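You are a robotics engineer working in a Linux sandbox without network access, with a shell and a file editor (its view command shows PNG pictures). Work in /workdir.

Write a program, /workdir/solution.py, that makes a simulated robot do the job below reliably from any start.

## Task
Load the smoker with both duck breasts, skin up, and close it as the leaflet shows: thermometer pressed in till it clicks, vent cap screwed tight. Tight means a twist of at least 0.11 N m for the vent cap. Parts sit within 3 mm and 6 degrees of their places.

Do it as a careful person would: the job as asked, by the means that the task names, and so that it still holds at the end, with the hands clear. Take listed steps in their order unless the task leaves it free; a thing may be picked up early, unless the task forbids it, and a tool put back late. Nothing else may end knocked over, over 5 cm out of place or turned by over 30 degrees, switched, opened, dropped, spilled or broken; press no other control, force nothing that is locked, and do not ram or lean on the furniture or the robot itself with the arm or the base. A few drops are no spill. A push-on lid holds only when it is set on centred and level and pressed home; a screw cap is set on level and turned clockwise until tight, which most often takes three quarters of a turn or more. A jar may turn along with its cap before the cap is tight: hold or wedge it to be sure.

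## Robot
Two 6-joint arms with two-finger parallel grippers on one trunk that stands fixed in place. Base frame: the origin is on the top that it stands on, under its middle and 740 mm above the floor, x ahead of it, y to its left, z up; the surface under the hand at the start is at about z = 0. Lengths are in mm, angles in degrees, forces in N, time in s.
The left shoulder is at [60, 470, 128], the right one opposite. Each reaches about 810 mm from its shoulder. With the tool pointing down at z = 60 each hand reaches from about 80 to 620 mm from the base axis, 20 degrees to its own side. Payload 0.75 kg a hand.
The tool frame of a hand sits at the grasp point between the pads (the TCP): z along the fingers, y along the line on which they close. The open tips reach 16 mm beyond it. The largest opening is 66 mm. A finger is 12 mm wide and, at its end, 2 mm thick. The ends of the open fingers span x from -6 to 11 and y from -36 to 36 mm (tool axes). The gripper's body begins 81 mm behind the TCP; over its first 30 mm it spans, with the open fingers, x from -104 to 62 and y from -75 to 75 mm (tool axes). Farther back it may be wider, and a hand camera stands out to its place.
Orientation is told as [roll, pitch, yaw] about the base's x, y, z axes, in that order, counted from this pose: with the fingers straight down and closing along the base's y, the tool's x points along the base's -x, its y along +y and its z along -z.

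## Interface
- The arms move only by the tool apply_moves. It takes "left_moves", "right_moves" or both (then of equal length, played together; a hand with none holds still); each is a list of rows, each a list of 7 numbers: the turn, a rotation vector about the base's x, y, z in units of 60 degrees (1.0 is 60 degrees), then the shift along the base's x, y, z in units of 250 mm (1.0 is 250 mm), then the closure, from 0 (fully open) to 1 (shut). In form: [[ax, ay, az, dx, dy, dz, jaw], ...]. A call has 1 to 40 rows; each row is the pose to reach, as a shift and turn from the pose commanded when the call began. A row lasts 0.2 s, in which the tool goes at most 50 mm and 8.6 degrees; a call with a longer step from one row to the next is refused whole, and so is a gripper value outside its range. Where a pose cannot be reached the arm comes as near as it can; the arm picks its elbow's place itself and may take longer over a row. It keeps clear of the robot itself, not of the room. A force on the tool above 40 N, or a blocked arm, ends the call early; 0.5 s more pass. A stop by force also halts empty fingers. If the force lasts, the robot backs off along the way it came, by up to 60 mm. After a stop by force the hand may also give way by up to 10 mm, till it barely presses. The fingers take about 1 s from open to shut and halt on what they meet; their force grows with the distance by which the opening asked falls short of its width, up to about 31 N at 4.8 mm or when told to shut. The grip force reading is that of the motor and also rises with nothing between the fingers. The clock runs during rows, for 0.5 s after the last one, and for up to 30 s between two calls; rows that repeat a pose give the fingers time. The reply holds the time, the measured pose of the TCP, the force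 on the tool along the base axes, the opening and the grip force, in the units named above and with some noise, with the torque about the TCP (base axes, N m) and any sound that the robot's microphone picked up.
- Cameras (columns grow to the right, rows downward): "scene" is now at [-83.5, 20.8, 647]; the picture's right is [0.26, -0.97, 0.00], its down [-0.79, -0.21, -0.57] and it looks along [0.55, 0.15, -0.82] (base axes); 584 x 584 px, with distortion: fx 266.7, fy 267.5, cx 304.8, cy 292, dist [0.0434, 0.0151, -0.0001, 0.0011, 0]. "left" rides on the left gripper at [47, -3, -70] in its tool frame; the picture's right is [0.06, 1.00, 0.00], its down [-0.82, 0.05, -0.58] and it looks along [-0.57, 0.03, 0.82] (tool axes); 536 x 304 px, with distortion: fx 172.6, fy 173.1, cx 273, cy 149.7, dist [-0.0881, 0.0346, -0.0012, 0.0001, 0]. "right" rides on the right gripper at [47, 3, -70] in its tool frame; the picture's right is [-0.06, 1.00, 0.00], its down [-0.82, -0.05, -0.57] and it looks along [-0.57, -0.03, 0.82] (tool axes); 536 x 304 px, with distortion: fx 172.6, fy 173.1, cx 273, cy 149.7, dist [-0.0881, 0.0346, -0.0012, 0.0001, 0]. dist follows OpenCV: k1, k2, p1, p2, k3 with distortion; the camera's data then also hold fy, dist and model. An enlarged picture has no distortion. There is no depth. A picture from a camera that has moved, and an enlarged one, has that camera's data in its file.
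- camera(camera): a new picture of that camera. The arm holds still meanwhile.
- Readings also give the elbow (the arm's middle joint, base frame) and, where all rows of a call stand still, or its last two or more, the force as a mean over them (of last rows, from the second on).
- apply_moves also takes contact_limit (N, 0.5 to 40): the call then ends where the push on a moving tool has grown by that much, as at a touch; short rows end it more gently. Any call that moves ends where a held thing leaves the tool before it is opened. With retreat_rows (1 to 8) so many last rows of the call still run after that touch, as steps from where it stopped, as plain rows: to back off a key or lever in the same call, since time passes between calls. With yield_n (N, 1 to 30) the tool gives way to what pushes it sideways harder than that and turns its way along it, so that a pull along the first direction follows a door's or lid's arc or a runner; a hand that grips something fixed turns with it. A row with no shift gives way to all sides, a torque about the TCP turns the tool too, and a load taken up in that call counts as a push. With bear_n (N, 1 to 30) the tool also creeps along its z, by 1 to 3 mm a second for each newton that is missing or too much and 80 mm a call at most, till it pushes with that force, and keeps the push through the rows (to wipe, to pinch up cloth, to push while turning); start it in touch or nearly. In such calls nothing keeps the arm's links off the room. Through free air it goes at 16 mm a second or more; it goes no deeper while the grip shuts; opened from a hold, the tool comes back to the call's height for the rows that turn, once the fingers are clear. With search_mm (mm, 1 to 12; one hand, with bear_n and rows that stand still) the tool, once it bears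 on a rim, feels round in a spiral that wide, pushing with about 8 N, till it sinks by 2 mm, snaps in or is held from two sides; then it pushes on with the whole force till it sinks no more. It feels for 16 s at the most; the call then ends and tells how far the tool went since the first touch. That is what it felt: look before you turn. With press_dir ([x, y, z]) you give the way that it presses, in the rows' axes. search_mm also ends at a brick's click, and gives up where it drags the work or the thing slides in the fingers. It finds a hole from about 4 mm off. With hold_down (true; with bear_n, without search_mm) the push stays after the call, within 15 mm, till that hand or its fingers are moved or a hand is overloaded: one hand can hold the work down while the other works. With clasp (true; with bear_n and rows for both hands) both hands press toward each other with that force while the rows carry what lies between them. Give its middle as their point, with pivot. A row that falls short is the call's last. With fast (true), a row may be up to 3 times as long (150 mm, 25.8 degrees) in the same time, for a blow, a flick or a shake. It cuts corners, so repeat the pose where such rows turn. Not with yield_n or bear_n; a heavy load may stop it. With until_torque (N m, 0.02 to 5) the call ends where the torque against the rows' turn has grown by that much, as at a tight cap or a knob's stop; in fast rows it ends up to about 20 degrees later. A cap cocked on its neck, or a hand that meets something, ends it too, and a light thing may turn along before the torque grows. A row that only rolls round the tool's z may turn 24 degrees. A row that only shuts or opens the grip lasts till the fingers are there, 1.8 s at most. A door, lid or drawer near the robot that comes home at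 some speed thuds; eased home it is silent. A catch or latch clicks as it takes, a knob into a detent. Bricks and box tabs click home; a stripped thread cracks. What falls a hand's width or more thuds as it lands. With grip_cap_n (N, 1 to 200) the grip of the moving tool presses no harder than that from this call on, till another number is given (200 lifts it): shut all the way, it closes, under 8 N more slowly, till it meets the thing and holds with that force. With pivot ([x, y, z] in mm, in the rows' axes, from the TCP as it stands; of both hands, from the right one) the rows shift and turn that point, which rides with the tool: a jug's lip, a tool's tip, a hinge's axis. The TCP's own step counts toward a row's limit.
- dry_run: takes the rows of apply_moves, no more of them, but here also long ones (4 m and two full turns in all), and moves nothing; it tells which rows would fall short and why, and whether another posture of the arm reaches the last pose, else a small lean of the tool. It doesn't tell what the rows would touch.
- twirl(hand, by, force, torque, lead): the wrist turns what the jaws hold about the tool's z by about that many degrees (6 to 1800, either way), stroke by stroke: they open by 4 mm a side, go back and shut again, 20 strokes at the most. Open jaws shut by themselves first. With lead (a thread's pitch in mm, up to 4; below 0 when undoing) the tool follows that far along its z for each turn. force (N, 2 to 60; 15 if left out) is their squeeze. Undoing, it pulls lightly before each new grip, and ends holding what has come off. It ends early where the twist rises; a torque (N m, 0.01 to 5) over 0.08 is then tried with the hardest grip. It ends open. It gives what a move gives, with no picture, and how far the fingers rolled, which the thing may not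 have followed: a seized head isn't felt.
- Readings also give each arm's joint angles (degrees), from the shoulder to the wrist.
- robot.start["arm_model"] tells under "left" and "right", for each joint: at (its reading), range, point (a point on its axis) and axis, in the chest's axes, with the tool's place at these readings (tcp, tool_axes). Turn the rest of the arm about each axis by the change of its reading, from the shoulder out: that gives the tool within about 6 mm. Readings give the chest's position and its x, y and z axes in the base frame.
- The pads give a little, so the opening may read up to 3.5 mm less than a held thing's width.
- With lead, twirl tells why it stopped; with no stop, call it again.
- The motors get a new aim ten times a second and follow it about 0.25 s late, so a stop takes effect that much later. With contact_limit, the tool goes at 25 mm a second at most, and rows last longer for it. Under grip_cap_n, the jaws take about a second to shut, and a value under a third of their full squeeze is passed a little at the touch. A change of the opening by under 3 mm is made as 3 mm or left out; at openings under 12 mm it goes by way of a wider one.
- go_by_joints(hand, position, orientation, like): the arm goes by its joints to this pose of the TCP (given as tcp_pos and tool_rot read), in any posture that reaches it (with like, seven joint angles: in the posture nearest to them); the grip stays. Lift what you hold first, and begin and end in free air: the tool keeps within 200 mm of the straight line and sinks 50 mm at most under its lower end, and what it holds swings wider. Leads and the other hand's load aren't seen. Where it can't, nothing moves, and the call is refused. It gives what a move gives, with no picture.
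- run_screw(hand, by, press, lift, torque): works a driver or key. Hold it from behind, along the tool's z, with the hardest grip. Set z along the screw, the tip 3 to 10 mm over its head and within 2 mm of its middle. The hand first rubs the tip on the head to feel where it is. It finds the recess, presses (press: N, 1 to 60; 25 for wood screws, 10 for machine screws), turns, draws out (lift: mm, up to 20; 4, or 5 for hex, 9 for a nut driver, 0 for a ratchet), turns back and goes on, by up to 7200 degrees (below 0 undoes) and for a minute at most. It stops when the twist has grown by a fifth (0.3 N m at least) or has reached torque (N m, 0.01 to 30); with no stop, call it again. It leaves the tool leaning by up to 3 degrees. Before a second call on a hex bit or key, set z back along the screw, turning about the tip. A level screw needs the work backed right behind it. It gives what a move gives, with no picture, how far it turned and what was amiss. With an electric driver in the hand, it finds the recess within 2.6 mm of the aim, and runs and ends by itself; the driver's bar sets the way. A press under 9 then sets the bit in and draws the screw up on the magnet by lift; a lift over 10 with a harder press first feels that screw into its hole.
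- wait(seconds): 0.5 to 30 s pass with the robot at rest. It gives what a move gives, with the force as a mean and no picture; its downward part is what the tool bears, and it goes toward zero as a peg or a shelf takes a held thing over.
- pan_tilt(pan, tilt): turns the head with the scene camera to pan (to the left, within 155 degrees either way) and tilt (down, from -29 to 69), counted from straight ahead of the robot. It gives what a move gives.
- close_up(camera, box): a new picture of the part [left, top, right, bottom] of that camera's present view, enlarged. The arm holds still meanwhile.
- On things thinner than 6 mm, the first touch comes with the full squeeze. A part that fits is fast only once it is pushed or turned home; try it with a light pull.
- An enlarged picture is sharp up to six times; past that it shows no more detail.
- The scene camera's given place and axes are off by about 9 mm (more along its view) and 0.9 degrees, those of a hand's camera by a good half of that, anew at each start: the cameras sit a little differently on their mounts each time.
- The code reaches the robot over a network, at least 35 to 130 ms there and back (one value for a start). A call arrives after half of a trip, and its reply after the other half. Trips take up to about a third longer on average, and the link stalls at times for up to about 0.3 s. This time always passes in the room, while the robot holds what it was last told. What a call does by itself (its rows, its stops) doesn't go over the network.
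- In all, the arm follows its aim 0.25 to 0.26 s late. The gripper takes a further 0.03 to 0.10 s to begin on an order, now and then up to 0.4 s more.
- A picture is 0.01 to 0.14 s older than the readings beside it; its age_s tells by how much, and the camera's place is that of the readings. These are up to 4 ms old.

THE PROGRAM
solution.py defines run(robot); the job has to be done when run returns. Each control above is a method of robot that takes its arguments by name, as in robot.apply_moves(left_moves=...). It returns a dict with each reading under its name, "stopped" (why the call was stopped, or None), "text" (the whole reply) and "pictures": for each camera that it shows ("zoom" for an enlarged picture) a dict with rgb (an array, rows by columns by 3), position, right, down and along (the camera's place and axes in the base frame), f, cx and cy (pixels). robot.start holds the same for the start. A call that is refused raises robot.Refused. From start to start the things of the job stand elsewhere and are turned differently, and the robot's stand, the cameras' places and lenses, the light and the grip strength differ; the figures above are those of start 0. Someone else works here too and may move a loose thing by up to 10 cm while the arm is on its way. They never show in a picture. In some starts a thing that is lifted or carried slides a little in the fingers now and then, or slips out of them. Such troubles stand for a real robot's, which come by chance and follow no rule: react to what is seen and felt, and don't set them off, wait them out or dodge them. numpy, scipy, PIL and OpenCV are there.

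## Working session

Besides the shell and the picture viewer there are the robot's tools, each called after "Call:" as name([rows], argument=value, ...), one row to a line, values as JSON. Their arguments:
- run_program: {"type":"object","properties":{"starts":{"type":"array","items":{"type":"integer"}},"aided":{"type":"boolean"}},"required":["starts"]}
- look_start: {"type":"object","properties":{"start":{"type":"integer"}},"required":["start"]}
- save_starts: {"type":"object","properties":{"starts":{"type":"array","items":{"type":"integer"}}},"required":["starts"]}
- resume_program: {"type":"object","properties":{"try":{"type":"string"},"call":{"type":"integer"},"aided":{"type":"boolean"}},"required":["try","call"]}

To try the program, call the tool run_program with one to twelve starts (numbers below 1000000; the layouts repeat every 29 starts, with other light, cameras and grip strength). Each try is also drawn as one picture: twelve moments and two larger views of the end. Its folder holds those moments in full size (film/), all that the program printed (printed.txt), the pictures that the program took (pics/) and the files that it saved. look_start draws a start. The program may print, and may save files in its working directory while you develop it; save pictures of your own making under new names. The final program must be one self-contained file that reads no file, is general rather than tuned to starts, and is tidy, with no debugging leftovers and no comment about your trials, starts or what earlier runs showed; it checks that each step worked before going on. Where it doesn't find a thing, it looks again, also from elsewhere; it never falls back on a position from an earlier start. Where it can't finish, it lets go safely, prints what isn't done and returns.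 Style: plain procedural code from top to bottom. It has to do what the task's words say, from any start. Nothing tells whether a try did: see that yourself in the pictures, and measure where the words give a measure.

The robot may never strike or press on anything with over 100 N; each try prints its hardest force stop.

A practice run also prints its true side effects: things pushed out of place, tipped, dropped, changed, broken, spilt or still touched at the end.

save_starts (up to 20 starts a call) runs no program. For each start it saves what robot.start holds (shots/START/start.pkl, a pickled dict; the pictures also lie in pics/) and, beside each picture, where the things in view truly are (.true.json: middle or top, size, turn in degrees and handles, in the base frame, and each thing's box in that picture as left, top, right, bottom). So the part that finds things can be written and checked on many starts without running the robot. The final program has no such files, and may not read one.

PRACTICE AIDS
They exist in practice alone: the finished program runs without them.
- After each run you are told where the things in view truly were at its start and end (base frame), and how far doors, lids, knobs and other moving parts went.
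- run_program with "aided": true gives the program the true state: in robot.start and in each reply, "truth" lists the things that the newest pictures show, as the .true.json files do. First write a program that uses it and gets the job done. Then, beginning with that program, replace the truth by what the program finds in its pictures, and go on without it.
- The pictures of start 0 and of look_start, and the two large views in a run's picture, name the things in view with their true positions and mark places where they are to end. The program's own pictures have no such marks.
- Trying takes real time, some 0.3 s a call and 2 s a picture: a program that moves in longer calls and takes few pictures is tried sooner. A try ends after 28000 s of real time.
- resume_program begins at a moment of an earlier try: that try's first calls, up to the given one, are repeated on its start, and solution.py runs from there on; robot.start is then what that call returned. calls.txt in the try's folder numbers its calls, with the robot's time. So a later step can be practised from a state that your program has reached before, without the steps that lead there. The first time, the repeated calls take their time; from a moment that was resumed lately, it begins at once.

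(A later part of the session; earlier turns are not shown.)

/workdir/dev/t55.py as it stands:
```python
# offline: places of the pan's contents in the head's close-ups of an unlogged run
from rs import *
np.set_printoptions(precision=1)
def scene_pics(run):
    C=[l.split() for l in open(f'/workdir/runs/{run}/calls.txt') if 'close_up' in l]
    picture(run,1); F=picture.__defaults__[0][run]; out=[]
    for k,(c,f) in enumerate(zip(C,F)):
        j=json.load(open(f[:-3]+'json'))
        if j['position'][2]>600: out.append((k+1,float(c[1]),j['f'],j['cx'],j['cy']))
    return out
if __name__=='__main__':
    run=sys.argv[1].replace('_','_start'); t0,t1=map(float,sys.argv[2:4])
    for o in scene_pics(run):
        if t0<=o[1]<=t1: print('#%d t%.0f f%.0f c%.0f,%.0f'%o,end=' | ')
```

Call:
run_program(starts=[464,465,467,468,471,473,475,478,481,482,484,487], aided=false)

```text
start 464: the program ran to its end; ended at 954 s after 1063 calls; force stops 0; side effects: none; picture: runs/044_start464/film.png
truly, at the start (base frame, mm): smoker pan middle [319.0, 218.0, 47.0], turned -89.0 degrees; steel cup middle [227.0, 439.0, 17.0], turned -53.0 degrees; oak chip puck middle [381.0, 404.0, 19.0], turned 178.0 degrees; drip tray middle [239.0, 620.0, 20.0], turned 90.0 degrees; wire rack middle [460.0, 610.0, 37.0], turned -90.0 degrees; duck breast middle [132.0, -14.0, 13.0], turned 147.0 degrees; duck breast middle [280.0, -155.0, 22.0], turned -93.0 degrees; smoker lid middle [443.0, -90.0, 29.0], turned -90.0 degrees; dial thermometer middle [238.0, -226.0, 34.0], turned -90.0 degrees; vent cap middle [314.0, 14.0, 18.0], turned -3.0 degrees; blue tea towel middle [324.0, -389.0, 27.0], its own corners [[218.0, -320.0, 1.0], [353.0, -393.0, 1.0],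 [464.0, -375.0, 4.0], [229.0, -360.0, 38.0]], 15% lying open; rack board middle [373.0, 565.0, 5.0], turned -90.0 degrees; duck board middle [373.0, -110.0, 22.0], turned -90.0 degrees; smoker leaflet middle [643.0, 220.0, 133.0], turned -90.0 degrees
truly, at the end (base frame, mm): smoker pan middle [319.0, 218.0, 47.0], turned -89.0 degrees; steel cup middle [319.0, 218.0, 12.0], turned -111.0 degrees; oak chip puck middle [319.0, 218.0, 19.0], turned 136.0 degrees; drip tray middle [319.0, 218.0, 41.0], turned 91.0 degrees; wire rack middle [319.0, 218.0, 62.0], turned -89.0 degrees; smoker lid middle [319.0, 219.0, 107.0], turned 90.0 degrees; dial thermometer middle [318.0, 317.0, 97.0], turned -5.0 degrees; vent cap middle [320.0, 131.0, 107.0], turned -36.0 degrees; blue tea towel middle [324.0, -389.0, 27.0], its own corners [[218.0, -320.0, 1.0], [353.0, -393.0, 1.0], [464.0, -375.0, 4.0], [229.0, -360.0, 38.0]], 15% lying open; rack board middle [373.0, 565.0, 5.0], turned -90.0 degrees
The smoker is loaded and closed.

start 465: the program ran to its end; ended at 833 s after 863 calls; force stops 0; side effects: none; picture: runs/044_start465/film.png
truly, at the start (base frame, mm): smoker pan middle [324.0, 10.0, 47.0], turned 161.0 degrees; steel cup middle [270.0, 220.0, 17.0], turned 68.0 degrees; oak chip puck middle [444.0, 218.0, 19.0], turned 156.0 degrees; drip tray middle [277.0, 409.0, 20.0], turned -87.0 degrees; wire rack middle [442.0, 419.0, 37.0], turned -87.0 degrees; duck breast middle [239.0, -270.0, 22.0], turned -91.0 degrees; duck breast middle [270.0, -364.0, 22.0], turned -90.0 degrees; smoker lid middle [430.0, -290.0, 29.0], turned -87.0 degrees; dial thermometer middle [257.0, -439.0, 35.0], turned -87.0 degrees; vent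 cap middle [217.0, -205.0, 18.0], turned 34.0 degrees; rack board middle [357.0, 369.0, 5.0], turned -87.0 degrees; smoker leaflet middle [641.0, 5.0, 133.0], turned -91.0 degrees; duck board middle [361.0, -314.0, 22.0], turned -87.0 degrees
truly, at the end (base frame, mm): smoker pan middle [324.0, 10.0, 47.0], turned 161.0 degrees; steel cup middle [325.0, 10.0, 12.0], turned 46.0 degrees; oak chip puck middle [325.0, 10.0, 19.0], turned 127.0 degrees; drip tray middle [325.0, 9.0, 41.0], turned 160.0 degrees; wire rack middle [323.0, 8.0, 62.0], turned 160.0 degrees; smoker lid middle [323.0, 10.0, 107.0], turned -20.0 degrees; dial thermometer middle [416.0, -23.0, 97.0], turned -17.0 degrees; vent cap middle [240.0, 39.0, 107.0], turned 47.0 degrees; blue tea towel middle [324.0, -589.0, 27.0], its own corners [[218.0, -520.0, 1.0], [353.0, -593.0, 1.0], [464.0, -575.0, 4.0], [229.0, -560.0, 38.0]], 15% lying open; rack board middle [357.0, 369.0, 5.0], turned -87.0 degrees; duck board middle [361.0, -314.0, 22.0], turned -87.0 degrees
The smoker is loaded and closed.

start 467: the program ran to its end; ended at 764 s after 813 calls; force stops 0; side effects: none; picture: runs/044_start467/film.png
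truly, at the start (base frame, mm): smoker pan middle [348.0, 236.0, 47.0], turned -160.0 degrees; steel cup middle [263.0, 435.0, 17.0], turned -90.0 degrees; oak chip puck middle [458.0, 437.0, 19.0], turned -20.0 degrees; drip tray middle [242.0, 627.0, 20.0], turned -11.0 degrees; wire rack middle [460.0, 610.0, 37.0], turned -90.0 degrees; duck breast middle [309.0, -28.0, 22.0], turned -171.0 degrees; duck breast middle [280.0, -155.0, 22.0], turned -93.0 degrees; smoker lid middle [443.0, -90.0, 29.0], turned -90.0 degrees; dial thermometer middle [263.0, -230.0, 35.0], turned -90.0 degrees; vent cap middle [182.0, -33.0, 9.0], turned 52.0 degrees; blue tea towel middle [324.0, -389.0, 27.0], its own corners [[218.0, -320.0, 1.0], [353.0, -393.0, 1.0], [464.0, -375.0, 4.0], [229.0, -360.0, 38.0]], 15% lying open; rack board middle [373.0, 565.0, 5.0], turned -90.0 degrees; duck board middle [373.0, -110.0, 22.0], turned -90.0 degrees; smoker leaflet middle [648.0, 229.0, 133.0], turned -89.0 degrees
truly, at the end (base frame, mm): smoker pan middle [348.0, 236.0, 47.0], turned -160.0 degrees; steel cup middle [349.0, 237.0, 12.0], turned -114.0 degrees; oak chip puck middle [348.0, 236.0, 19.0], turned -61.0 degrees; drip tray middle [350.0, 237.0, 41.0], turned -160.0 degrees; wire rack middle [347.0, 235.0, 62.0], turned -160.0 degrees; duck breast middle [395.0, 253.0, 75.0], turned -160.0 degrees; smoker lid middle [349.0, 237.0, 107.0], turned 20.0 degrees; dial thermometer middle [441.0, 270.0, 97.0], turned -65.0 degrees; vent cap middle [266.0, 207.0, 107.0], turned 77.0 degrees; blue tea towel middle [324.0, -389.0, 27.0], its own corners [[218.0, -320.0, 1.0], [353.0, -393.0, 1.0], [464.0, -375.0, 4.0], [229.0, -360.0, 38.0]], 15% lying open; rack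 board middle [373.0, 565.0, 5.0], turned -90.0 degrees
The smoker is loaded and closed.

start 468: the program ran to its end; ended at 1086 s after 1031 calls; force stops 0; side effects: none; picture: runs/044_start468/film.png
truly, at the start (base frame, mm): smoker pan middle [333.0, 65.0, 47.0], turned -155.0 degrees; steel cup middle [294.0, 300.0, 17.0], turned -89.0 degrees; oak chip puck middle [431.0, 294.0, 19.0], turned -98.0 degrees; drip tray middle [296.0, 476.0, 20.0], turned -93.0 degrees; wire rack middle [460.0, 460.0, 37.0], turned -90.0 degrees; duck breast middle [199.0, -296.0, 19.0], turned -73.0 degrees; duck breast middle [315.0, -337.0, 22.0], turned 6.0 degrees; smoker lid middle [443.0, -249.0, 29.0], turned -89.0 degrees; dial thermometer middle [233.0, -377.0, 22.0], turned -16.0 degrees; vent cap middle [260.0, -122.0, 18.0], turned -74.0 degrees; duck board middle [374.0, -270.0, 22.0], turned -89.0 degrees; rack board middle [373.0, 415.0, 5.0], turned -90.0 degrees; smoker leaflet middle [646.0, 106.0, 133.0], turned -90.0 degrees
truly, at the end (base frame, mm): smoker pan middle [333.0, 65.0, 47.0], turned -155.0 degrees; steel cup middle [334.0, 64.0, 12.0], turned -111.0 degrees; oak chip puck middle [333.0, 64.0, 19.0], turned -134.0 degrees; drip tray middle [334.0, 65.0, 41.0], turned -155.0 degrees; wire rack middle [333.0, 65.0, 62.0], turned -155.0 degrees; duck breast middle [380.0, 87.0, 75.0], turned -156.0 degrees; smoker lid middle [333.0, 63.0, 107.0], turned 25.0 degrees; dial thermometer middle [421.0, 105.0, 97.0], turned -27.0 degrees; vent cap middle [253.0, 26.0, 107.0], turned -1.0 degrees; blue tea towel middle [324.0, -539.0, 27.0], its own corners [[218.0, -469.0, 1.0], [353.0, -543.0, 1.0], [464.0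, -525.0, 4.0], [230.0, -510.0, 38.0]], 15% lying open; rack board middle [373.0, 415.0, 5.0], turned -90.0 degrees; duck board middle [374.0, -270.0, 22.0], turned -89.0 degrees
The smoker is loaded and closed.

start 471: the program ran to its end; ended at 1077 s after 1146 calls; force stops 0; side effects: none; picture: runs/044_start471/film.png
truly, at the start (base frame, mm): smoker pan middle [352.0, 121.0, 47.0], turned -156.0 degrees; steel cup middle [227.0, 335.0, 17.0], turned 62.0 degrees; oak chip puck middle [414.0, 305.0, 19.0], turned -158.0 degrees; drip tray middle [295.0, 510.0, 20.0], turned -90.0 degrees; wire rack middle [460.0, 510.0, 37.0], turned -90.0 degrees; duck breast middle [146.0, -105.0, 13.0], turned -169.0 degrees; duck breast middle [133.0, -290.0, 13.0], turned -24.0 degrees; smoker lid middle [523.0, -221.0, 29.0], turned 8.0 degrees; dial thermometer middle [349.0, -216.0, 22.0], turned -44.0 degrees; vent cap middle [325.0, -151.0, 18.0], turned -158.0 degrees; duck board middle [373.0, -210.0, 22.0], turned -90.0 degrees; rack board middle [373.0, 465.0, 5.0], turned -90.0 degrees; smoker leaflet middle [648.0, 131.0, 133.0], turned -90.0 degrees
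truly, at the end (base frame, mm): smoker pan middle [352.0, 122.0, 47.0], turned -156.0 degrees; oak chip puck middle [352.0, 121.0, 19.0], turned -178.0 degrees; drip tray middle [350.0, 122.0, 41.0], turned -155.0 degrees; wire rack middle [350.0, 122.0, 62.0], turned -156.0 degrees; smoker lid middle [353.0, 121.0, 107.0], turned 24.0 degrees; dial thermometer middle [442.0, 162.0, 97.0], turned 134.0 degrees; vent cap middle [273.0, 85.0, 107.0], turned -134.0 degrees; blue tea towel middle [324.0, -489.0, 27.0], its own corners [[218.0, -419.0, 1.0], [353.0, -493.0, 1.0], [464.0, -475.0, 4.0], [230.0, -460.0, 38.0]], 15% lying open; rack board middle [373.0, 465.0, 5.0], turned -90.0 degrees; duck board middle [373.0, -210.0, 22.0], turned -90.0 degrees
The smoker is loaded and closed.

start 473: the program ran to its end; ended at 868 s after 891 calls; force stops 0; side effects: none; picture: runs/044_start473/film.png
truly, at the start (base frame, mm): smoker pan middle [317.0, 215.0, 47.0], turned -89.0 degrees; steel cup middle [281.0, 417.0, 17.0], turned -108.0 degrees; oak chip puck middle [376.0, 437.0, 19.0], turned -89.0 degrees; drip tray middle [237.0, 628.0, 20.0], turned 88.0 degrees; wire rack middle [442.0, 623.0, 37.0], turned -88.0 degrees; duck breast middle [245.0, -62.0, 22.0], turned 82.0 degrees; duck breast middle [279.0, -155.0, 22.0], turned -91.0 degrees; smoker lid middle [439.0, -83.0, 29.0], turned -88.0 degrees; dial thermometer middle [265.0, -231.0, 35.0], turned -88.0 degrees; vent cap middle [217.0, 12.0, 18.0], turned 33.0 degrees; blue tea towel middle [324.0, -389.0, 27.0], its own corners [[218.0, -320.0, 1.0], [353.0, -393.0, 1.0], [464.0, -375.0, 4.0], [229.0, -360.0, 38.0]], 15% lying open; rack board middle [357.0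, 574.0, 5.0], turned -88.0 degrees; duck board middle [370.0, -106.0, 22.0], turned -88.0 degrees; smoker leaflet middle [648.0, 266.0, 133.0], turned -91.0 degrees
truly, at the end (base frame, mm): smoker pan middle [317.0, 215.0, 47.0], turned -89.0 degrees; steel cup middle [317.0, 216.0, 12.0], turned -152.0 degrees; oak chip puck middle [318.0, 216.0, 19.0], turned -134.0 degrees; drip tray middle [316.0, 214.0, 41.0], turned -89.0 degrees; wire rack middle [317.0, 215.0, 62.0], turned -89.0 degrees; duck breast middle [317.0, 165.0, 75.0], turned 91.0 degrees; duck breast middle [315.0, 265.0, 75.0], turned -90.0 degrees; smoker lid middle [318.0, 216.0, 107.0], turned 91.0 degrees; dial thermometer middle [317.0, 314.0, 97.0], turned -26.0 degrees; vent cap middle [319.0, 128.0, 107.0], turned 63.0 degrees; blue tea towel middle [324.0, -389.0, 27.0], its own corners [[218.0, -320.0, 1.0], [353.0, -393.0, 1.0], [464.0, -375.0, 4.0], [229.0, -360.0, 38.0]], 15% lying open; rack board middle [357.0, 574.0, 5.0], turned -88.0 degrees
The smoker is loaded and closed.

start 475: the program ran to its end; ended at 825 s after 881 calls; force stops 0; side effects: none; picture: runs/044_start475/film.png
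truly, at the start (base frame, mm): smoker pan middle [332.0, 19.0, 47.0], turned -46.0 degrees; steel cup middle [266.0, 243.0, 17.0], turned -90.0 degrees; oak chip puck middle [385.0, 259.0, 19.0], turned -32.0 degrees; drip tray middle [296.0, 418.0, 20.0], turned -90.0 degrees; wire rack middle [461.0, 420.0, 37.0], turned -90.0 degrees; duck breast middle [271.0, -267.0, 22.0], turned -84.0 degrees; duck breast middle [232.0, -358.0, 22.0], turned 81.0 degrees; smoker lid middle [435.0, -289.0, 29.0], turned -89.0 degrees; dial thermometer middle [257.0, -432.0, 35.0], turned -89.0 degrees; vent cap middle [138.0, -223.0, 9.0], turned 18.0 degrees; rack board middle [374.0, 374.0, 5.0], turned -90.0 degrees; duck board middle [365.0, -311.0, 22.0], turned -89.0 degrees; smoker leaflet middle [651.0, 9.0, 133.0], turned -90.0 degrees
truly, at the end (base frame, mm): smoker pan middle [332.0, 19.0, 47.0], turned -46.0 degrees; steel cup middle [331.0, 19.0, 12.0], turned -106.0 degrees; oak chip puck middle [331.0, 19.0, 19.0], turned -63.0 degrees; drip tray middle [333.0, 19.0, 41.0], turned -46.0 degrees; wire rack middle [334.0, 21.0, 62.0], turned 135.0 degrees; smoker lid middle [332.0, 19.0, 107.0], turned -46.0 degrees; dial thermometer middle [400.0, -52.0, 97.0], turned -45.0 degrees; vent cap middle [272.0, 82.0, 107.0], turned 17.0 degrees; blue tea towel middle [324.0, -589.0, 27.0], its own corners [[218.0, -520.0, 1.0], [353.0, -593.0, 1.0], [464.0, -575.0, 4.0], [229.0, -560.0, 38.0]], 15% lying open; rack board middle [374.0, 374.0, 5.0], turned -90.0 degrees; duck board middle [365.0, -311.0, 22.0], turned -89.0 degrees
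The smoker is loaded and closed.

start 478: the program ran to its end; ended at 819 s after 785 calls; force stops 0; side effects: none; picture: runs/044_start478/film.png
truly, at the start (base frame, mm): smoker pan middle [353.0, 0.0, 47.0], turned 25.0 degrees; steel cup middle [218.0, 225.0, 17.0], turned -167.0 degrees; oak chip puck middle [348.0, 196.0, 16.0], turned -125.0 degrees; drip tray middle [288.0, 414.0, 20.0], turned -90.0 degrees; wire rack middle [453.0, 415.0, 37.0], turned -90.0 degrees; duck breast middle [266.0, -215.0, 22.0], turned 122.0 degrees; duck breast middle [280.0, -355.0, 22.0], turned -93.0 degrees; smoker lid middle [443.0, -290.0, 29.0], turned -90.0 degrees; dial thermometer middle [280.0, -434.0, 34.0], turned -152.0 degrees; vent cap middle [86.0, -263.0, 9.0], turned -15.0 degrees; duck board middle [373.0, -310.0, 22.0], turned -90.0 degrees; smoker leaflet middle [644.0, 31.0, 133.0], turned -90.0 degrees; rack board middle [366.0, 370.0, 5.0], turned -90.0 degrees
truly, at the end (base frame, mm): smoker pan middle [353.0, 0.0, 47.0], turned 25.0 degrees; steel cup middle [352.0, 0.0, 12.0], turned -170.0 degrees; oak chip puck middle [352.0, -1.0, 19.0], turned -160.0 degrees; drip tray middle [352.0, -1.0, 41.0], turned -155.0 degrees; wire rack middle [352.0, 0.0, 62.0], turned -155.0 degrees; duck breast middle [307.0, -22.0, 75.0], turned -154.0 degrees; smoker lid middle [352.0, 0.0, 107.0], turned 25.0 degrees; dial thermometer middle [442.0, 41.0, 97.0], turned 20.0 degrees; vent cap middle [272.0, -37.0, 107.0], turned -35.0 degrees; blue tea towel middle [324.0, -589.0, 26.0], its own corners [[218.0, -520.0, 1.0], [353.0, -594.0, 1.0], [463.0, -575.0, 4.0], [228.0, -559.0, 36.0]], 15% lying open; rack board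 middle [366.0, 370.0, 5.0], turned -90.0 degrees; duck board middle [373.0, -310.0, 22.0], turned -90.0 degrees
The smoker is loaded and closed.

start 481: the program ran to its end; ended at 845 s after 901 calls; force stops 0; side effects: none; picture: runs/044_start481/film.png
truly, at the start (base frame, mm): smoker pan middle [372.0, 65.0, 47.0], turned -15.0 degrees; steel cup middle [263.0, 235.0, 17.0], turned -90.0 degrees; oak chip puck middle [341.0, 224.0, 19.0], turned -164.0 degrees; drip tray middle [295.0, 410.0, 20.0], turned -90.0 degrees; wire rack middle [460.0, 410.0, 37.0], turned -90.0 degrees; duck breast middle [280.0, -265.0, 22.0], turned -85.0 degrees; duck breast middle [280.0, -355.0, 22.0], turned -93.0 degrees; smoker lid middle [523.0, -329.0, 29.0], turned -12.0 degrees; dial thermometer middle [263.0, -430.0, 35.0], turned -90.0 degrees; vent cap middle [219.0, -168.0, 15.0], turned 30.0 degrees; duck board middle [373.0, -310.0, 22.0], turned -90.0 degrees; rack board middle [373.0, 365.0, 5.0], turned -90.0 degrees; smoker leaflet middle [643.0, 20.0, 133.0], turned -90.0 degrees
truly, at the end (base frame, mm): smoker pan middle [372.0, 65.0, 47.0], turned -15.0 degrees; steel cup middle [373.0, 66.0, 12.0], turned -90.0 degrees; oak chip puck middle [373.0, 65.0, 19.0], turned 177.0 degrees; drip tray middle [372.0, 66.0, 41.0], turned 164.0 degrees; wire rack middle [371.0, 66.0, 62.0], turned 164.0 degrees; duck breast middle [322.0, 79.0, 75.0], turned -16.0 degrees; smoker lid middle [373.0, 66.0, 107.0], turned -15.0 degrees; dial thermometer middle [468.0, 40.0, 97.0], turned 15.0 degrees; vent cap middle [288.0, 89.0, 107.0], turned 26.0 degrees; blue tea towel middle [324.0, -589.0, 27.0], its own corners [[218.0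, -520.0, 1.0], [353.0, -593.0, 1.0], [464.0, -575.0, 4.0], [229.0, -560.0, 38.0]], 15% lying open; rack board middle [373.0, 365.0, 5.0], turned -90.0 degrees; duck board middle [373.0, -310.0, 22.0], turned -90.0 degrees
The smoker is loaded and closed.

start 482: the program ran to its end; ended at 921 s after 1010 calls; force stops 0; side effects: none; picture: runs/044_start482/film.png
truly, at the start (base frame, mm): smoker pan middle [357.0, 118.0, 47.0], turned -92.0 degrees; steel cup middle [280.0, 331.0, 17.0], turned -6.0 degrees; oak chip puck middle [397.0, 336.0, 19.0], turned -121.0 degrees; drip tray middle [264.0, 529.0, 20.0], turned 115.0 degrees; wire rack middle [456.0, 528.0, 37.0], turned -88.0 degrees; duck breast middle [280.0, -165.0, 22.0], turned -85.0 degrees; duck breast middle [280.0, -255.0, 22.0], turned -93.0 degrees; smoker lid middle [443.0, -190.0, 29.0], turned -90.0 degrees; dial thermometer middle [283.0, -333.0, 22.0], turned 99.0 degrees; vent cap middle [171.0, -50.0, 9.0], turned -36.0 degrees; duck board middle [373.0, -210.0, 22.0], turned -90.0 degrees; smoker leaflet middle [650.0, 147.0, 133.0], turned -89.0 degrees; rack board middle [370.0, 480.0, 5.0], turned -88.0 degrees
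truly, at the end (base frame, mm): smoker pan middle [357.0, 118.0, 47.0], turned -92.0 degrees; steel cup middle [357.0, 119.0, 12.0], turned -25.0 degrees; oak chip puck middle [356.0, 119.0, 19.0], turned -156.0 degrees; drip tray middle [356.0, 117.0, 41.0], turned 88.0 degrees; wire rack middle [356.0, 119.0, 62.0], turned -93.0 degrees; duck breast middle [358.0, 168.0, 75.0], turned -93.0 degrees; duck breast middle [355.0, 68.0, 75.0], turned -92.0 degrees; smoker lid middle [356.0, 119.0, 107.0], turned -92.0 degrees; dial thermometer middle [352.0, 21.0, 97.0], turned 85.0 degrees; vent cap middle [360.0, 207.0, 107.0], turned 7.0 degrees; blue tea towel middle [324.0, -489.0, 27.0], its own corners [[218.0, -419.0, 1.0], [353.0, -493.0, 1.0], [464.0, -475.0, 4.0], [230.0, -460.0, 38.0]], 15% lying open; rack board middle [370.0, 480.0, 5.0], turned -88.0 degrees; duck board middle [373.0, -210.0, 22.0], turned -90.0 degrees
The smoker is loaded and closed.

start 484: the program ran to its end; ended at 776 s after 785 calls; force stops 0; side effects: none; picture: runs/044_start484/film.png
truly, at the start (base frame, mm): smoker pan middle [343.0, 71.0, 47.0], turned -154.0 degrees; steel cup middle [306.0, 273.0, 17.0], turned -25.0 degrees; oak chip puck middle [430.0, 279.0, 19.0], turned 111.0 degrees; drip tray middle [295.0, 460.0, 20.0], turned -90.0 degrees; wire rack middle [460.0, 460.0, 37.0], turned -90.0 degrees; duck breast middle [282.0, -168.0, 22.0], turned 106.0 degrees; duck breast middle [280.0, -305.0, 22.0], turned -93.0 degrees; smoker lid middle [511.0, -297.0, 29.0], turned 91.0 degrees; dial thermometer middle [363.0, -380.0, 22.0], turned -111.0 degrees; vent cap middle [154.0, -135.0, 9.0], turned 96.0 degrees; duck board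 middle [373.0, -260.0, 22.0], turned -90.0 degrees; smoker leaflet middle [647.0, 132.0, 133.0], turned -88.0 degrees; rack board middle [373.0, 415.0, 5.0], turned -90.0 degrees
truly, at the end (base frame, mm): smoker pan middle [343.0, 72.0, 47.0], turned -154.0 degrees; steel cup middle [343.0, 72.0, 12.0], turned -32.0 degrees; drip tray middle [344.0, 71.0, 41.0], turned -154.0 degrees; wire rack middle [344.0, 71.0, 62.0], turned -154.0 degrees; duck breast middle [299.0, 49.0, 75.0], turned -155.0 degrees; duck breast middle [389.0, 93.0, 75.0], turned -155.0 degrees; smoker lid middle [343.0, 71.0, 107.0], turned 25.0 degrees; dial thermometer middle [432.0, 113.0, 97.0], turned -34.0 degrees; vent cap middle [263.0, 34.0, 107.0], turned 147.0 degrees; blue tea towel middle [324.0, -539.0, 27.0], its own corners [[218.0, -469.0, 1.0], [353.0, -543.0, 1.0], [464.0, -525.0, 4.0], [230.0, -510.0, 38.0]], 15% lying open; rack board middle [373.0, 415.0, 5.0], turned -90.0 degrees; duck board middle [373.0, -260.0, 22.0], turned -90.0 degrees
The smoker is loaded and closed.

start 487: the program ran to its end; ended at 1359 s after 1033 calls; force stops 0; side effects: none; picture: runs/044_start487/film.png
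truly, at the start (base frame, mm): smoker pan middle [349.0, 35.0, 47.0], turned 7.0 degrees; steel cup middle [263.0, 285.0, 17.0], turned -90.0 degrees; oak chip puck middle [404.0, 307.0, 19.0], turned -155.0 degrees; drip tray middle [297.0, 469.0, 20.0], turned -92.0 degrees; wire rack middle [460.0, 460.0, 37.0], turned -90.0 degrees; duck breast middle [132.0, -144.0, 13.0], turned 3.0 degrees; duck breast middle [280.0, -305.0, 22.0], turned -93.0 degrees; smoker lid middle [480.0, -295.0, 29.0], turned 70.0 degrees; dial thermometer middle [263.0, -380.0, 35.0], turned -90.0 degrees; vent cap middle [309.0, -129.0, 18.0], turned 155.0 degrees; duck board middle [373.0, -260.0, 22.0], turned -90.0 degrees; rack board middle [373.0, 415.0, 5.0], turned -90.0 degrees; smoker leaflet middle [643.0, 70.0, 133.0], turned -90.0 degrees
truly, at the end (base frame, mm): smoker pan middle [349.0, 36.0, 47.0], turned 7.0 degrees; steel cup middle [348.0, 35.0, 12.0], turned -97.0 degrees; oak chip puck middle [349.0, 36.0, 19.0], turned -178.0 degrees; drip tray middle [350.0, 35.0, 41.0], turned -172.0 degrees; wire rack middle [349.0, 35.0, 62.0], turned -172.0 degrees; smoker lid middle [350.0, 35.0, 107.0], turned 7.0 degrees; dial thermometer middle [447.0, 47.0, 97.0], turned 7.0 degrees; vent cap middle [263.0, 24.0, 107.0], turned 175.0 degrees; blue tea towel middle [324.0, -539.0, 27.0], its own corners [[218.0, -470.0, 1.0], [353.0, -543.0, 1.0], [464.0, -525.0, 4.0], [229.0, -510.0, 38.0]], 15% lying open; rack board middle [373.0, 415.0, 5.0], turned -90.0 degrees; duck board middle [373.0, -260.0, 22.0], turned -90.0 degrees
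The smoker is loaded and closed.
```

```bash
cd /workdir/dev; cmp ../solution.py sol_044.py && echo same; ls ../runs | grep ^044; cat t57.py; timeout 500 python t57.py 044
```

```text
same
044_start464
044_start465
044_start467
044_start468
044_start471
044_start473
044_start475
044_start478
044_start481
044_start482
044_start484
044_start487
# offline: the last head close-up of the open pan of each run, with fits of its contents
from t56 import *
from t55 import scene_pics
import io,contextlib
ims=[]
for run in sorted(glob.glob(f'/workdir/runs/{sys.argv[1]}_start*')):
    run=run.split('/')[-1]; s=int(run.split('start')[1])
    tr=json.load(open(f'/workdir/shots/{s%29}/pics/000_scene.true.json')); tr=tr if isinstance(tr,list) else tr.get('things',tr)
    t=[x for x in tr if x['name']=='smoker pan'][0]; pan=shift(*t['centre'][:2])@turn(z=(t['yaw']+90)%180-90)
    good=[]
    for no,tt,f,cx,cy in scene_pics(run):
        if f<1000: continue
        p=picture(run,no); T=inv(camera_pose(p))@pan
        u=project(p,carry(T,np.array([[0,0,50.]])))[0]
        if norm(u-292)>110: continue
        px=project(p,carry(T,np.array([[x,y,85.] for x in(-50,50) for y in(-20,0,20)]))).astype(int)
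        if (px<0).any() or (px>583).any(): continue
        c=p['rgb'][px[:,1],px[:,0]].astype(float)
        if (c[:,0]>150).all() and (c[:,0]-c[:,2]>22).all(): good.append(no)
    print(s,good[-6:],end=' ')
    if good:
        contents(run,good[-1],pan,['tray','rack','duckA','duckB']); im=picture(run,good[-1])['rgb'][:,:,::-1].copy(); cv2.putText(im,str(s),(5,30),0,1,(0,255,255),2); ims.append(cv2.resize(im,(390,390),interpolation=cv2.INTER_AREA))
    else: print()
while len(ims)%4: ims.append(0*ims[0])
cv2.imwrite('/workdir/view/a.png',np.vstack([np.hstack(ims[i:i+4]) for i in range(0,len(ims),4)]))
464 [356, 369, 373, 374, 375, 376] #376 pan q0.73 [314.8 208.8] -88.9 | tray [-0.5  1.4] 0.4 q0.62 | rack [-0.2  0.5] 0.2 q0.67 | duckA [ 0.1 -1.2] 2.2 q0.67 | duckB [ 0.  -0.9] 2.2 q0.72
465 [289, 290, 291] #291 pan q0.70 [311.   4.] -18.8 | tray [1.4 0.1] -0.5 q0.68 | rack [ 0.7 -1.8] -0.1 q0.68 | duckA [-0.2 -1.5] 1.6 q0.62 | duckB [-0.  -0.7] 1.0 q0.64
467 [259, 260, 261] #261 pan q0.78 [343.4 252.9] 19.7 | tray [-0.3  0.1] -0.1 q0.68 | rack [-1.1 -0.7] -0.1 q0.68 | duckA [-0.1  0.7] 1.4 q0.56 | duckB [0.3 0.7] 1.2 q0.62
468 [260, 261, 262] #262 pan q0.68 [339.   46.8] 24.7 | tray [ 2.3 -0.9] -0.3 q0.67 | rack [-2.1 -0. ] -0.5 q0.65 | duckA [ 1.8 -0.1] 0.8 q0.60 | duckB [1.1 1. ] 1.7 q0.61
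471 [413, 414, 415] #415 pan q0.67 [351.7 121.1] 24.0 | tray [-1.4  0.5] 0.6 q0.64 | rack [-1.   0.7] 0.1 q0.71 | duckA [-0.7  0.9] 1.1 q0.58 | duckB [-0.8  1.9] 1.9 q0.70
473 [284, 285, 286] #286 pan q0.71 [317.5 216.7] -89.4 | tray [1.3 0.7] -0.1 q0.64 | rack [0.2 0.8] -0.0 q0.72 | duckA [0.3 0.5] 2.5 q0.67 | duckB [ 0.1 -1.1] 1.6 q0.71
475 [198, 292, 293, 294] #294 pan q0.71 [332.   17.3] -45.7 | tray [1.8 2.9] 0.4 q0.60 | rack [-0.1  2.2] 0.9 q0.69 | duckA [-0.7  1.2] 1.7 q0.69 | duckB [-0.4 -1.1] 1.5 q0.67
478 [205] #205 pan q0.67 [345.6  -6.3] 24.9 | tray [-2.3  0.3] -0.3 q0.39 | rack [ 0.4 -0.2] 0.2 q0.53 | duckA [-4.8 -0.1] -0.1 q0.16 | duckB [-0.4 -0.3] 1.7 q0.67
481 [230, 231, 240, 245, 246, 247] #247 pan q0.70 [374.   50.9] -15.7 | tray [-1.2  1.2] -0.3 q0.61 | rack [-1.4  1.6] -0.6 q0.64 | duckA [-0.8  1.9] 0.7 q0.60 | duckB [-1.7  0.7] 0.7 q0.61
482 [329, 330, 331, 346, 347, 348] #348 pan q0.70 [355.7 122.6] 87.9 | tray [-1.2 -0.5] -0.3 q0.64 | rack [0.3 0.8] -0.7 q0.67 | duckA [0.1 0.4] 1.0 q0.70 | duckB [-0.1 -1.1] 1.7 q0.71
484 [225, 226, 227] #227 pan q0.67 [332.2  59.2] 24.7 | tray [ 0.4 -0.6] -0.0 q0.63 | rack [ 1.4 -0.4] 0.1 q0.59 | duckA [ 0.5 -0.3] 0.7 q0.63 | duckB [ 0.6 -1.4] 0.5 q0.64
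487 [322, 324, 330, 335, 336, 337] #337 pan q0.63 [362.6  30.1] 6.8 | tray [-0.6 -0.9] 0.5 q0.57 | rack [-1.1 -0.8] 0.4 q0.63 | duckA [ 0.2 -0.6] 1.0 q0.58 | duckB [-0.1 -0.2] 1.2 q0.63
```

View /workdir/view/a.png

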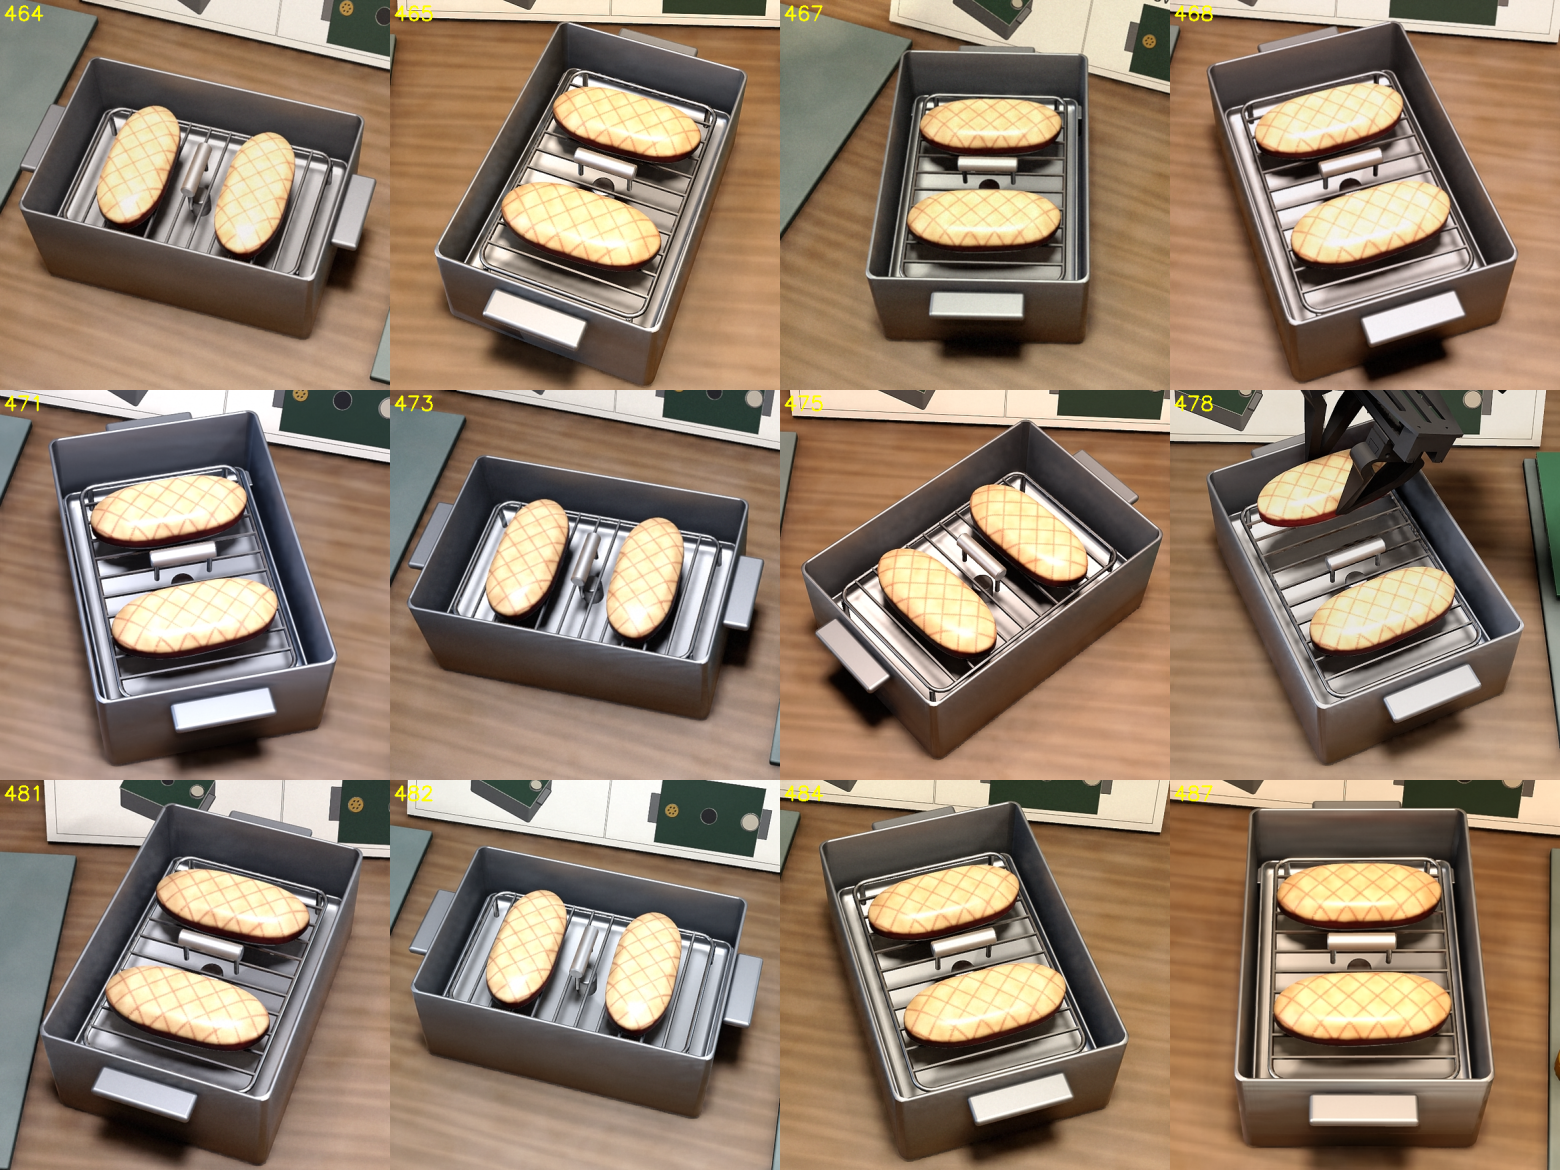

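```bash
cd /workdir/dev; cat tl3.py; python tl3.py 044_464 044_465 044_467 044_468 044_471 044_473 044_475 044_478 044_481 044_482 044_484 044_487 | cut -c1-1500
```

```text
# compact timeline: hand places rounded, with head bursts
from rs import *
for a in sys.argv[1:]:
    run=a.replace('_','_start'); C=[l.split() for l in open(f'/workdir/runs/{run}/calls.txt') if 'close_up' in l]
    picture(run,1); F=picture.__defaults__[0][run]; out=[]; burst=0; last=None
    for k,(c,f) in enumerate(zip(C,F)):
        j=json.load(open(f[:-3]+'json')); p=np.array(j['position'])
        if p[2]>600: burst+=1; continue
        if burst>3: out.append(f'[S{burst}]'); last=None
        burst=0
        if float(c[1])<62: continue
        if last is None or norm((p-last)[:2])>45: out.append(f'#{k+1}t{float(c[1]):.0f}:{p[0]/10:.0f},{p[1]/10:.0f}'); out.append(0)
        if not isinstance(out[-1],int): out.append(0)
        out[-1]+=1; last=p
    print(a,''.join(f'x{o}' if isinstance(o,int) else ' '+o for o in out),'\n')
044_464  [S22] [S12] #47t78:30,57x3 #50t89:18,42x4 #54t105:28,25x6 [S36] #101t140:28,44x3 #104t146:33,40x4 #108t157:28,24x8 [S14] #137t202:19,63x4 #141t215:29,23x11 [S27] #188t265:28,24x11 [S16] #220t310:42,61x1 [S20] #241t329:37,63x4 #245t342:27,21x7 [S28] #285t374:22,-15x4 #289t387:8,5x6 #298t420:27,26x7 [S28] #338t456:17,5x4 #342t471:26,16x7 [S48] #402t512:40,-8x4 #406t528:21,-7x2 #411t547:21,1x4 #415t560:27,21x5 [S13] #437t580:18,-32x3 #440t597:23,-27x4 #444t619:17,-0x2 #448t638:8,17x3 #451t654:15,2x4 #455t666:25,35x8 [S12] #481t734:26,-7x3 #484t748:29,5x4 #488t760:29,17x5 #498t783:32,8x6 #504t947:35,16x1 

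044_465  [S18] [S8] #39t71:19,29x3 #42t76:24,25x4 [S18] #64t109:17,25x3 #67t119:24,25x4 #71t131:30,5x5 [S9] #89t158:36,28x3 #92t163:40,24x4 #96t175:30,5x6 [S10] #117t204:22,41x4 #121t217:35,6x6 [S12] #143t247:39,41x4 #147t260:34,7x8 [S22] #183t307:35,8x11 [S38] #237t360:21,-36x4 #241t372:26,-2x6 [S20] #271t402:18,-27x4 #275t415:36,-6x8 [S20] #309t462:37,-29x4 #313t474:31,-4x6 [S9] #333t504:21,-35x3 #336t512:18,-42x4 #340t524:38,-7x10 [S8] #366t610:17,-30x7 #373t628:22,-1x12 #391t827:24,9x1 

044_467  [S22] [S12] #47t76:28,54x3 #50t85:22,44x4 #54t95:31,26x9 [S13] #84t134:36,43x3 #87t139:41,43x4 #91t151:31,26x5 [S14] #114t177:26,59x4 #118t191:32,27x6 [S16] #144t218:42,61x4 #148t231:33,28x8 [S28] #190t265:28,-15x4 #194t276:12,2x6 #203t309:28,26x7 [S28] #243t344:29,3x4 #247t356:37,30x7 [S28] #287t386:47,-11x4 #291t399:24,-3x2 #296t420:30,3x4 #300t437:32,20x6 [S13] #324t462:21,-32x3 #327t475:23,-9x4 #331t489:39,34x5 #341t516:40,29x2 [S12] #355t549:16,-13x3 #358t562:17,1x4 #362t574:23,24x5 #372t595:27,16x6 #378t759:26,25x1 

044_468  [S18] #30t62:23,4x1 [S8] #39t78:22,36x3 #42t84:26,32x5 #47t96:31,10x22 [S9] #99t185:34,32x3 #102t190:39,31x4 #106t205:31,9x9 [S10] #133t263:25,47x4 #137t278:31,10x9 [S12] #165t334:42,45x4 #169t347:31,9x8 [S20] #203t395:17,-29x4 #207t408:27,8x6 [S20] #237t443:31,-29x4 #241t458:11,-3x2 #246t477:15,4x4 #250t494:35,11x6 [S20] #280t532:43,-23x4 #284t548:33,7x6 [S9] #304t590:21,-27x2 #306t608:31,35x2 #308t624:31,-22x2 #310t638:25,19x2 #312t651:26,40x1 #313t666:10,-26x1 #314t674:18,54x2 #316t686:19,-40x3 #319t699:31,-44x3 #322t718:21,-34x4 #326t733:37,4x5 #336t766:38,13x2 [S8] #346t804:21,-21x3 #349t810:23,-15x4 #353t823:23,-2x6 #365t860:28,6x7 #372t1079:20,2x1 

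044_471  [S18] [S8] #39t76:28,43x3 #42t84:19,36x4 #46t94:32,15x5 [S9] #64t121:32,34x3 #67t126:37,32x4 #71t136:32,15x5 [S10] #90t162:25,50x4 #94t173:32,15x7 [S12] #118t205:42,51x4 #122t216:33,16x8 [S19] #155t257:32,15x11 [S19] #190t303:27,24x3 #193t310:33,15x10 [S20] #227t346:14,-25x4 #231t361:32,10x7 [S21] #264t396:28,14x10 [S31] #309t437:23,21x3 #312t442:28,13x4 #316t454:10,5x2 [S10] #329t472:33,16x10 [S20] #363t510:10,5x4 #367t521:28,13x6 [S20] #397t552:12,-3x4 #401t565:37,19x7 [S20] #433t597:48,-23x4 #437t611:12,-16x6 #446t642:33,10x5 [S9] #464t664:27,-27x3 #467t686:37,-17x4 #471t705:13,-5x2 #475t724:14,11x3 #478t734:26,-1x4 #482t751:43,15x1 #484t758:26,42x1 [S10] #495t768:45,17x5 #505t792:41,19x2 [S8] #515t826:27,-24x7 [S10] #532t859:23,-18x3 #535t870:26,-21x4 #539t882:24,2x11 #555t1071:27,13x1 

044_473  [S18] [S8] #39t74:26,52x3 #42t82:23,41x4 #46t93:28,24x6 [S9] #66t124:28,44x3 #69t128:33,44x4 #73t139:28,24x5 [S10] #92t170:25,59x4 #96t190:30,24x8 [S27] #137t235:29,24x12 [S16] #171t284:41,62x6 #177t301:27,21x6 [S28] #215t335:28,-16x4 #219t348:10,2x6 #228t381:29,26x8 [S28] #270t421:18,-6x4 #274t433:26,16x6 [S28] #312t469:44,-6x4 #316t490:18,-9x2 #321t510:14,-1x4 #325t524:30,26x5 [S13] #347t552:22,-32x3 #350t566:23,-10x4 #354t582:22,33x5 #364t606:27,33x2 [S12] #378t645:13,7x3 #381t652:20,5x4 #385t663:28,16x5 #395t690:32,8x6 #401t862:33,17x1 

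044_475  [S18] [S8] #39t74:18,31x3 #42t79:23,27x4 #46t91:30,6x6 [S9] #66t123:31,32x3 #69t128:34,28x4 #73t139:30,6x6 [S10] #94t175:25,42x4 #98t188:29,-0x7 [S12] #122t223:40,42x4 #126t238:37,6x11 [S20] #166t289:17,-35x4 #170t301:33,-6x7 [S21] #203t339:32,-7x10 [S20] #237t376:30,-14x3 #240t382:33,-7x10 [S20] #274t421:19,-28x4 #278t433:26,0x8 [S20] #312t477:37,-31x4 #316t489:31,-4x5 [S9] #334t518:24,-33x3 #337t526:19,-43x4 #341t539:36,-10x7 [S8] #361t601:8,-32x7 #368t621:26,1x11 #384t818:29,13x1 

044_478  [S18] #30t63:27,1x1 [S8] #39t75:16,31x7 #46t92:32,4x7 [S9] #68t133:26,25x3 #71t138:28,17x4 #75t149:32,4x6 [S10] #96t183:22,42x4 #100t196:33,5x8 [S12] #126t225:39,41x4 #130t238:32,4x7 [S20] #162t276:23,-23x4 #166t288:32,-6x6 [S20] #196t313:30,-35x4 #200t328:39,4x10 [S20] #238t387:41,-23x4 #242t401:32,-4x5 [S9] #260t427:23,-35x7 [S11] #278t470:22,-43x3 #281t509:37,-46x4 #285t524:43,-5x6 #297t556:39,7x2 [S8] #307t602:19,-26x3 #310t610:7,-31x4 #314t622:24,-8x5 #324t651:31,-1x6 #330t814:23,-6x1 

044_481  [S18] [S8] #39t76:21,32x3 #42t84:23,26x4 #46t95:34,9x5 [S9] #64t119:26,28x7 #71t135:34,9x5 [S10] #90t166:26,37x4 #94t180:34,9x12 [S12] #128t247:42,40x5 #133t262:37,10x10 [S20] #171t309:18,-27x4 #175t324:30,1x7 [S20] #207t362:30,-35x4 #211t378:42,6x10 [S36] #265t450:47,-34x4 #269t464:11,-16x6 #278t497:33,4x5 [S9] #296t522:21,-34x7 #303t544:41,-1x6 #315t588:41,7x2 [S8] #325t622:16,-26x3 #328t635:13,-9x4 #332t646:26,11x6 #344t678:28,3x6 #350t840:27,13x1 

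044_482  [S22] #31t68:30,18x1 #32t72:28,11x1 #33t84:28,-4x1 #34t88:24,3x1 [S12] #47t102:18,37x3 #50t107:24,35x4 #54t118:33,15x6 [S13] #78t147:31,37x3 #81t152:35,35x4 #85t165:32,15x6 [S14] #110t200:22,53x4 #114t210:32,14x7 [S16] #142t248:42,54x6 #148t262:31,12x9 [S26] #190t313:31,12x10 [S28] #232t348:28,-16x4 #236t358:9,-2x6 #245t390:34,17x6 [S28] #283t417:28,-25x4 #287t428:12,-1x6 #296t461:31,7x7 [S24] #332t494:31,7x10 [S28] #374t531:40,-18x4 #378t545:16,-16x6 #387t582:34,14x7 [S13] #413t617:21,-39x3 #416t631:33,-27x4 #420t641:31,-4x5 #430t669:33,7x2 [S12] #444t706:15,-14x3 #447t719:16,-0x4 #451t731:32,23x5 #461t757:38,16x6 #467t916:36,26x1 

044_484  [S17] [S8] #38t75:22,34x3 #41t80:27,30x4 #45t90:31,10x7 [S9] #67t126:33,31x3 #70t131:39,30x4 #74t143:31,10x6 [S10] #95t170:24,45x4 #99t182:32,11x7 [S11] #122t213:32,35x3 #125t221:41,45x4 #129t233:32,11x8 [S20] #163t277:19,-18x5 #168t294:32,-1x7 [S20] #200t330:27,-30x4 #204t343:10,2x6 #213t376:37,11x7 [S20] #245t416:53,-30x4 #249t433:35,8x6 [S9] #269t472:27,-42x3 #272t484:36,-41x4 #276t496:38,4x5 #286t523:39,14x2 [S8] #296t556:12,-24x3 #299t563:8,-15x4 #303t575:24,-2x12 #321t769:28,7x1 

044_487  [S17] #26t66:31,10x1 #27t69:28,3x1 #28t83:30,-5x1 #29t86:26,1x1 [S8] #38t100:19,36x3 #41t105:23,32x4 #45t116:32,7x6 [S9] #65t141:31,34x3 #68t146:37,33x4 #72t157:32,7x6 [S10] #93t189:26,46x4 #97t202:34,8x7 [S12] #121t241:40,46x5 #126t253:34,9x8 [S20] #160t294:22,-30x4 #164t307:31,-3x6 [S19] #193t337:33,33x2 #195t346:30,-20x2 #197t356:27,17x3 #200t361:40,13x1 [S13] #214t402:30,14x1 #215t410:42,3x3 [S13] #231t459:34,17x1 #232t467:40,3x4 [S13] #249t523:35,18x2 [S13] #264t575:46,21x4 #268t624:30,28x2 #270t657:30,-15x2 #272t689:32,19x2 #274t738:23,39x2 #276t772:22,-32x3 #279t784:15,-7x1 [S13] #293t837:27,-30x1 #294t854:19,-10x1 [S13] #308t897:29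,-23x1 #309t911:19,-26x4 #313t925:43,4x12 [S20] #355t994:48,-30x5 #360t1010:36,5x6 [S9] #380t1041:22,-29x7 #387t1060:40,-2x9 #405t1114:40,10x2 [S8] #415t1152:26,-22x7 #422t1168:24,-3x11 #438t1353:29,7x1 
```

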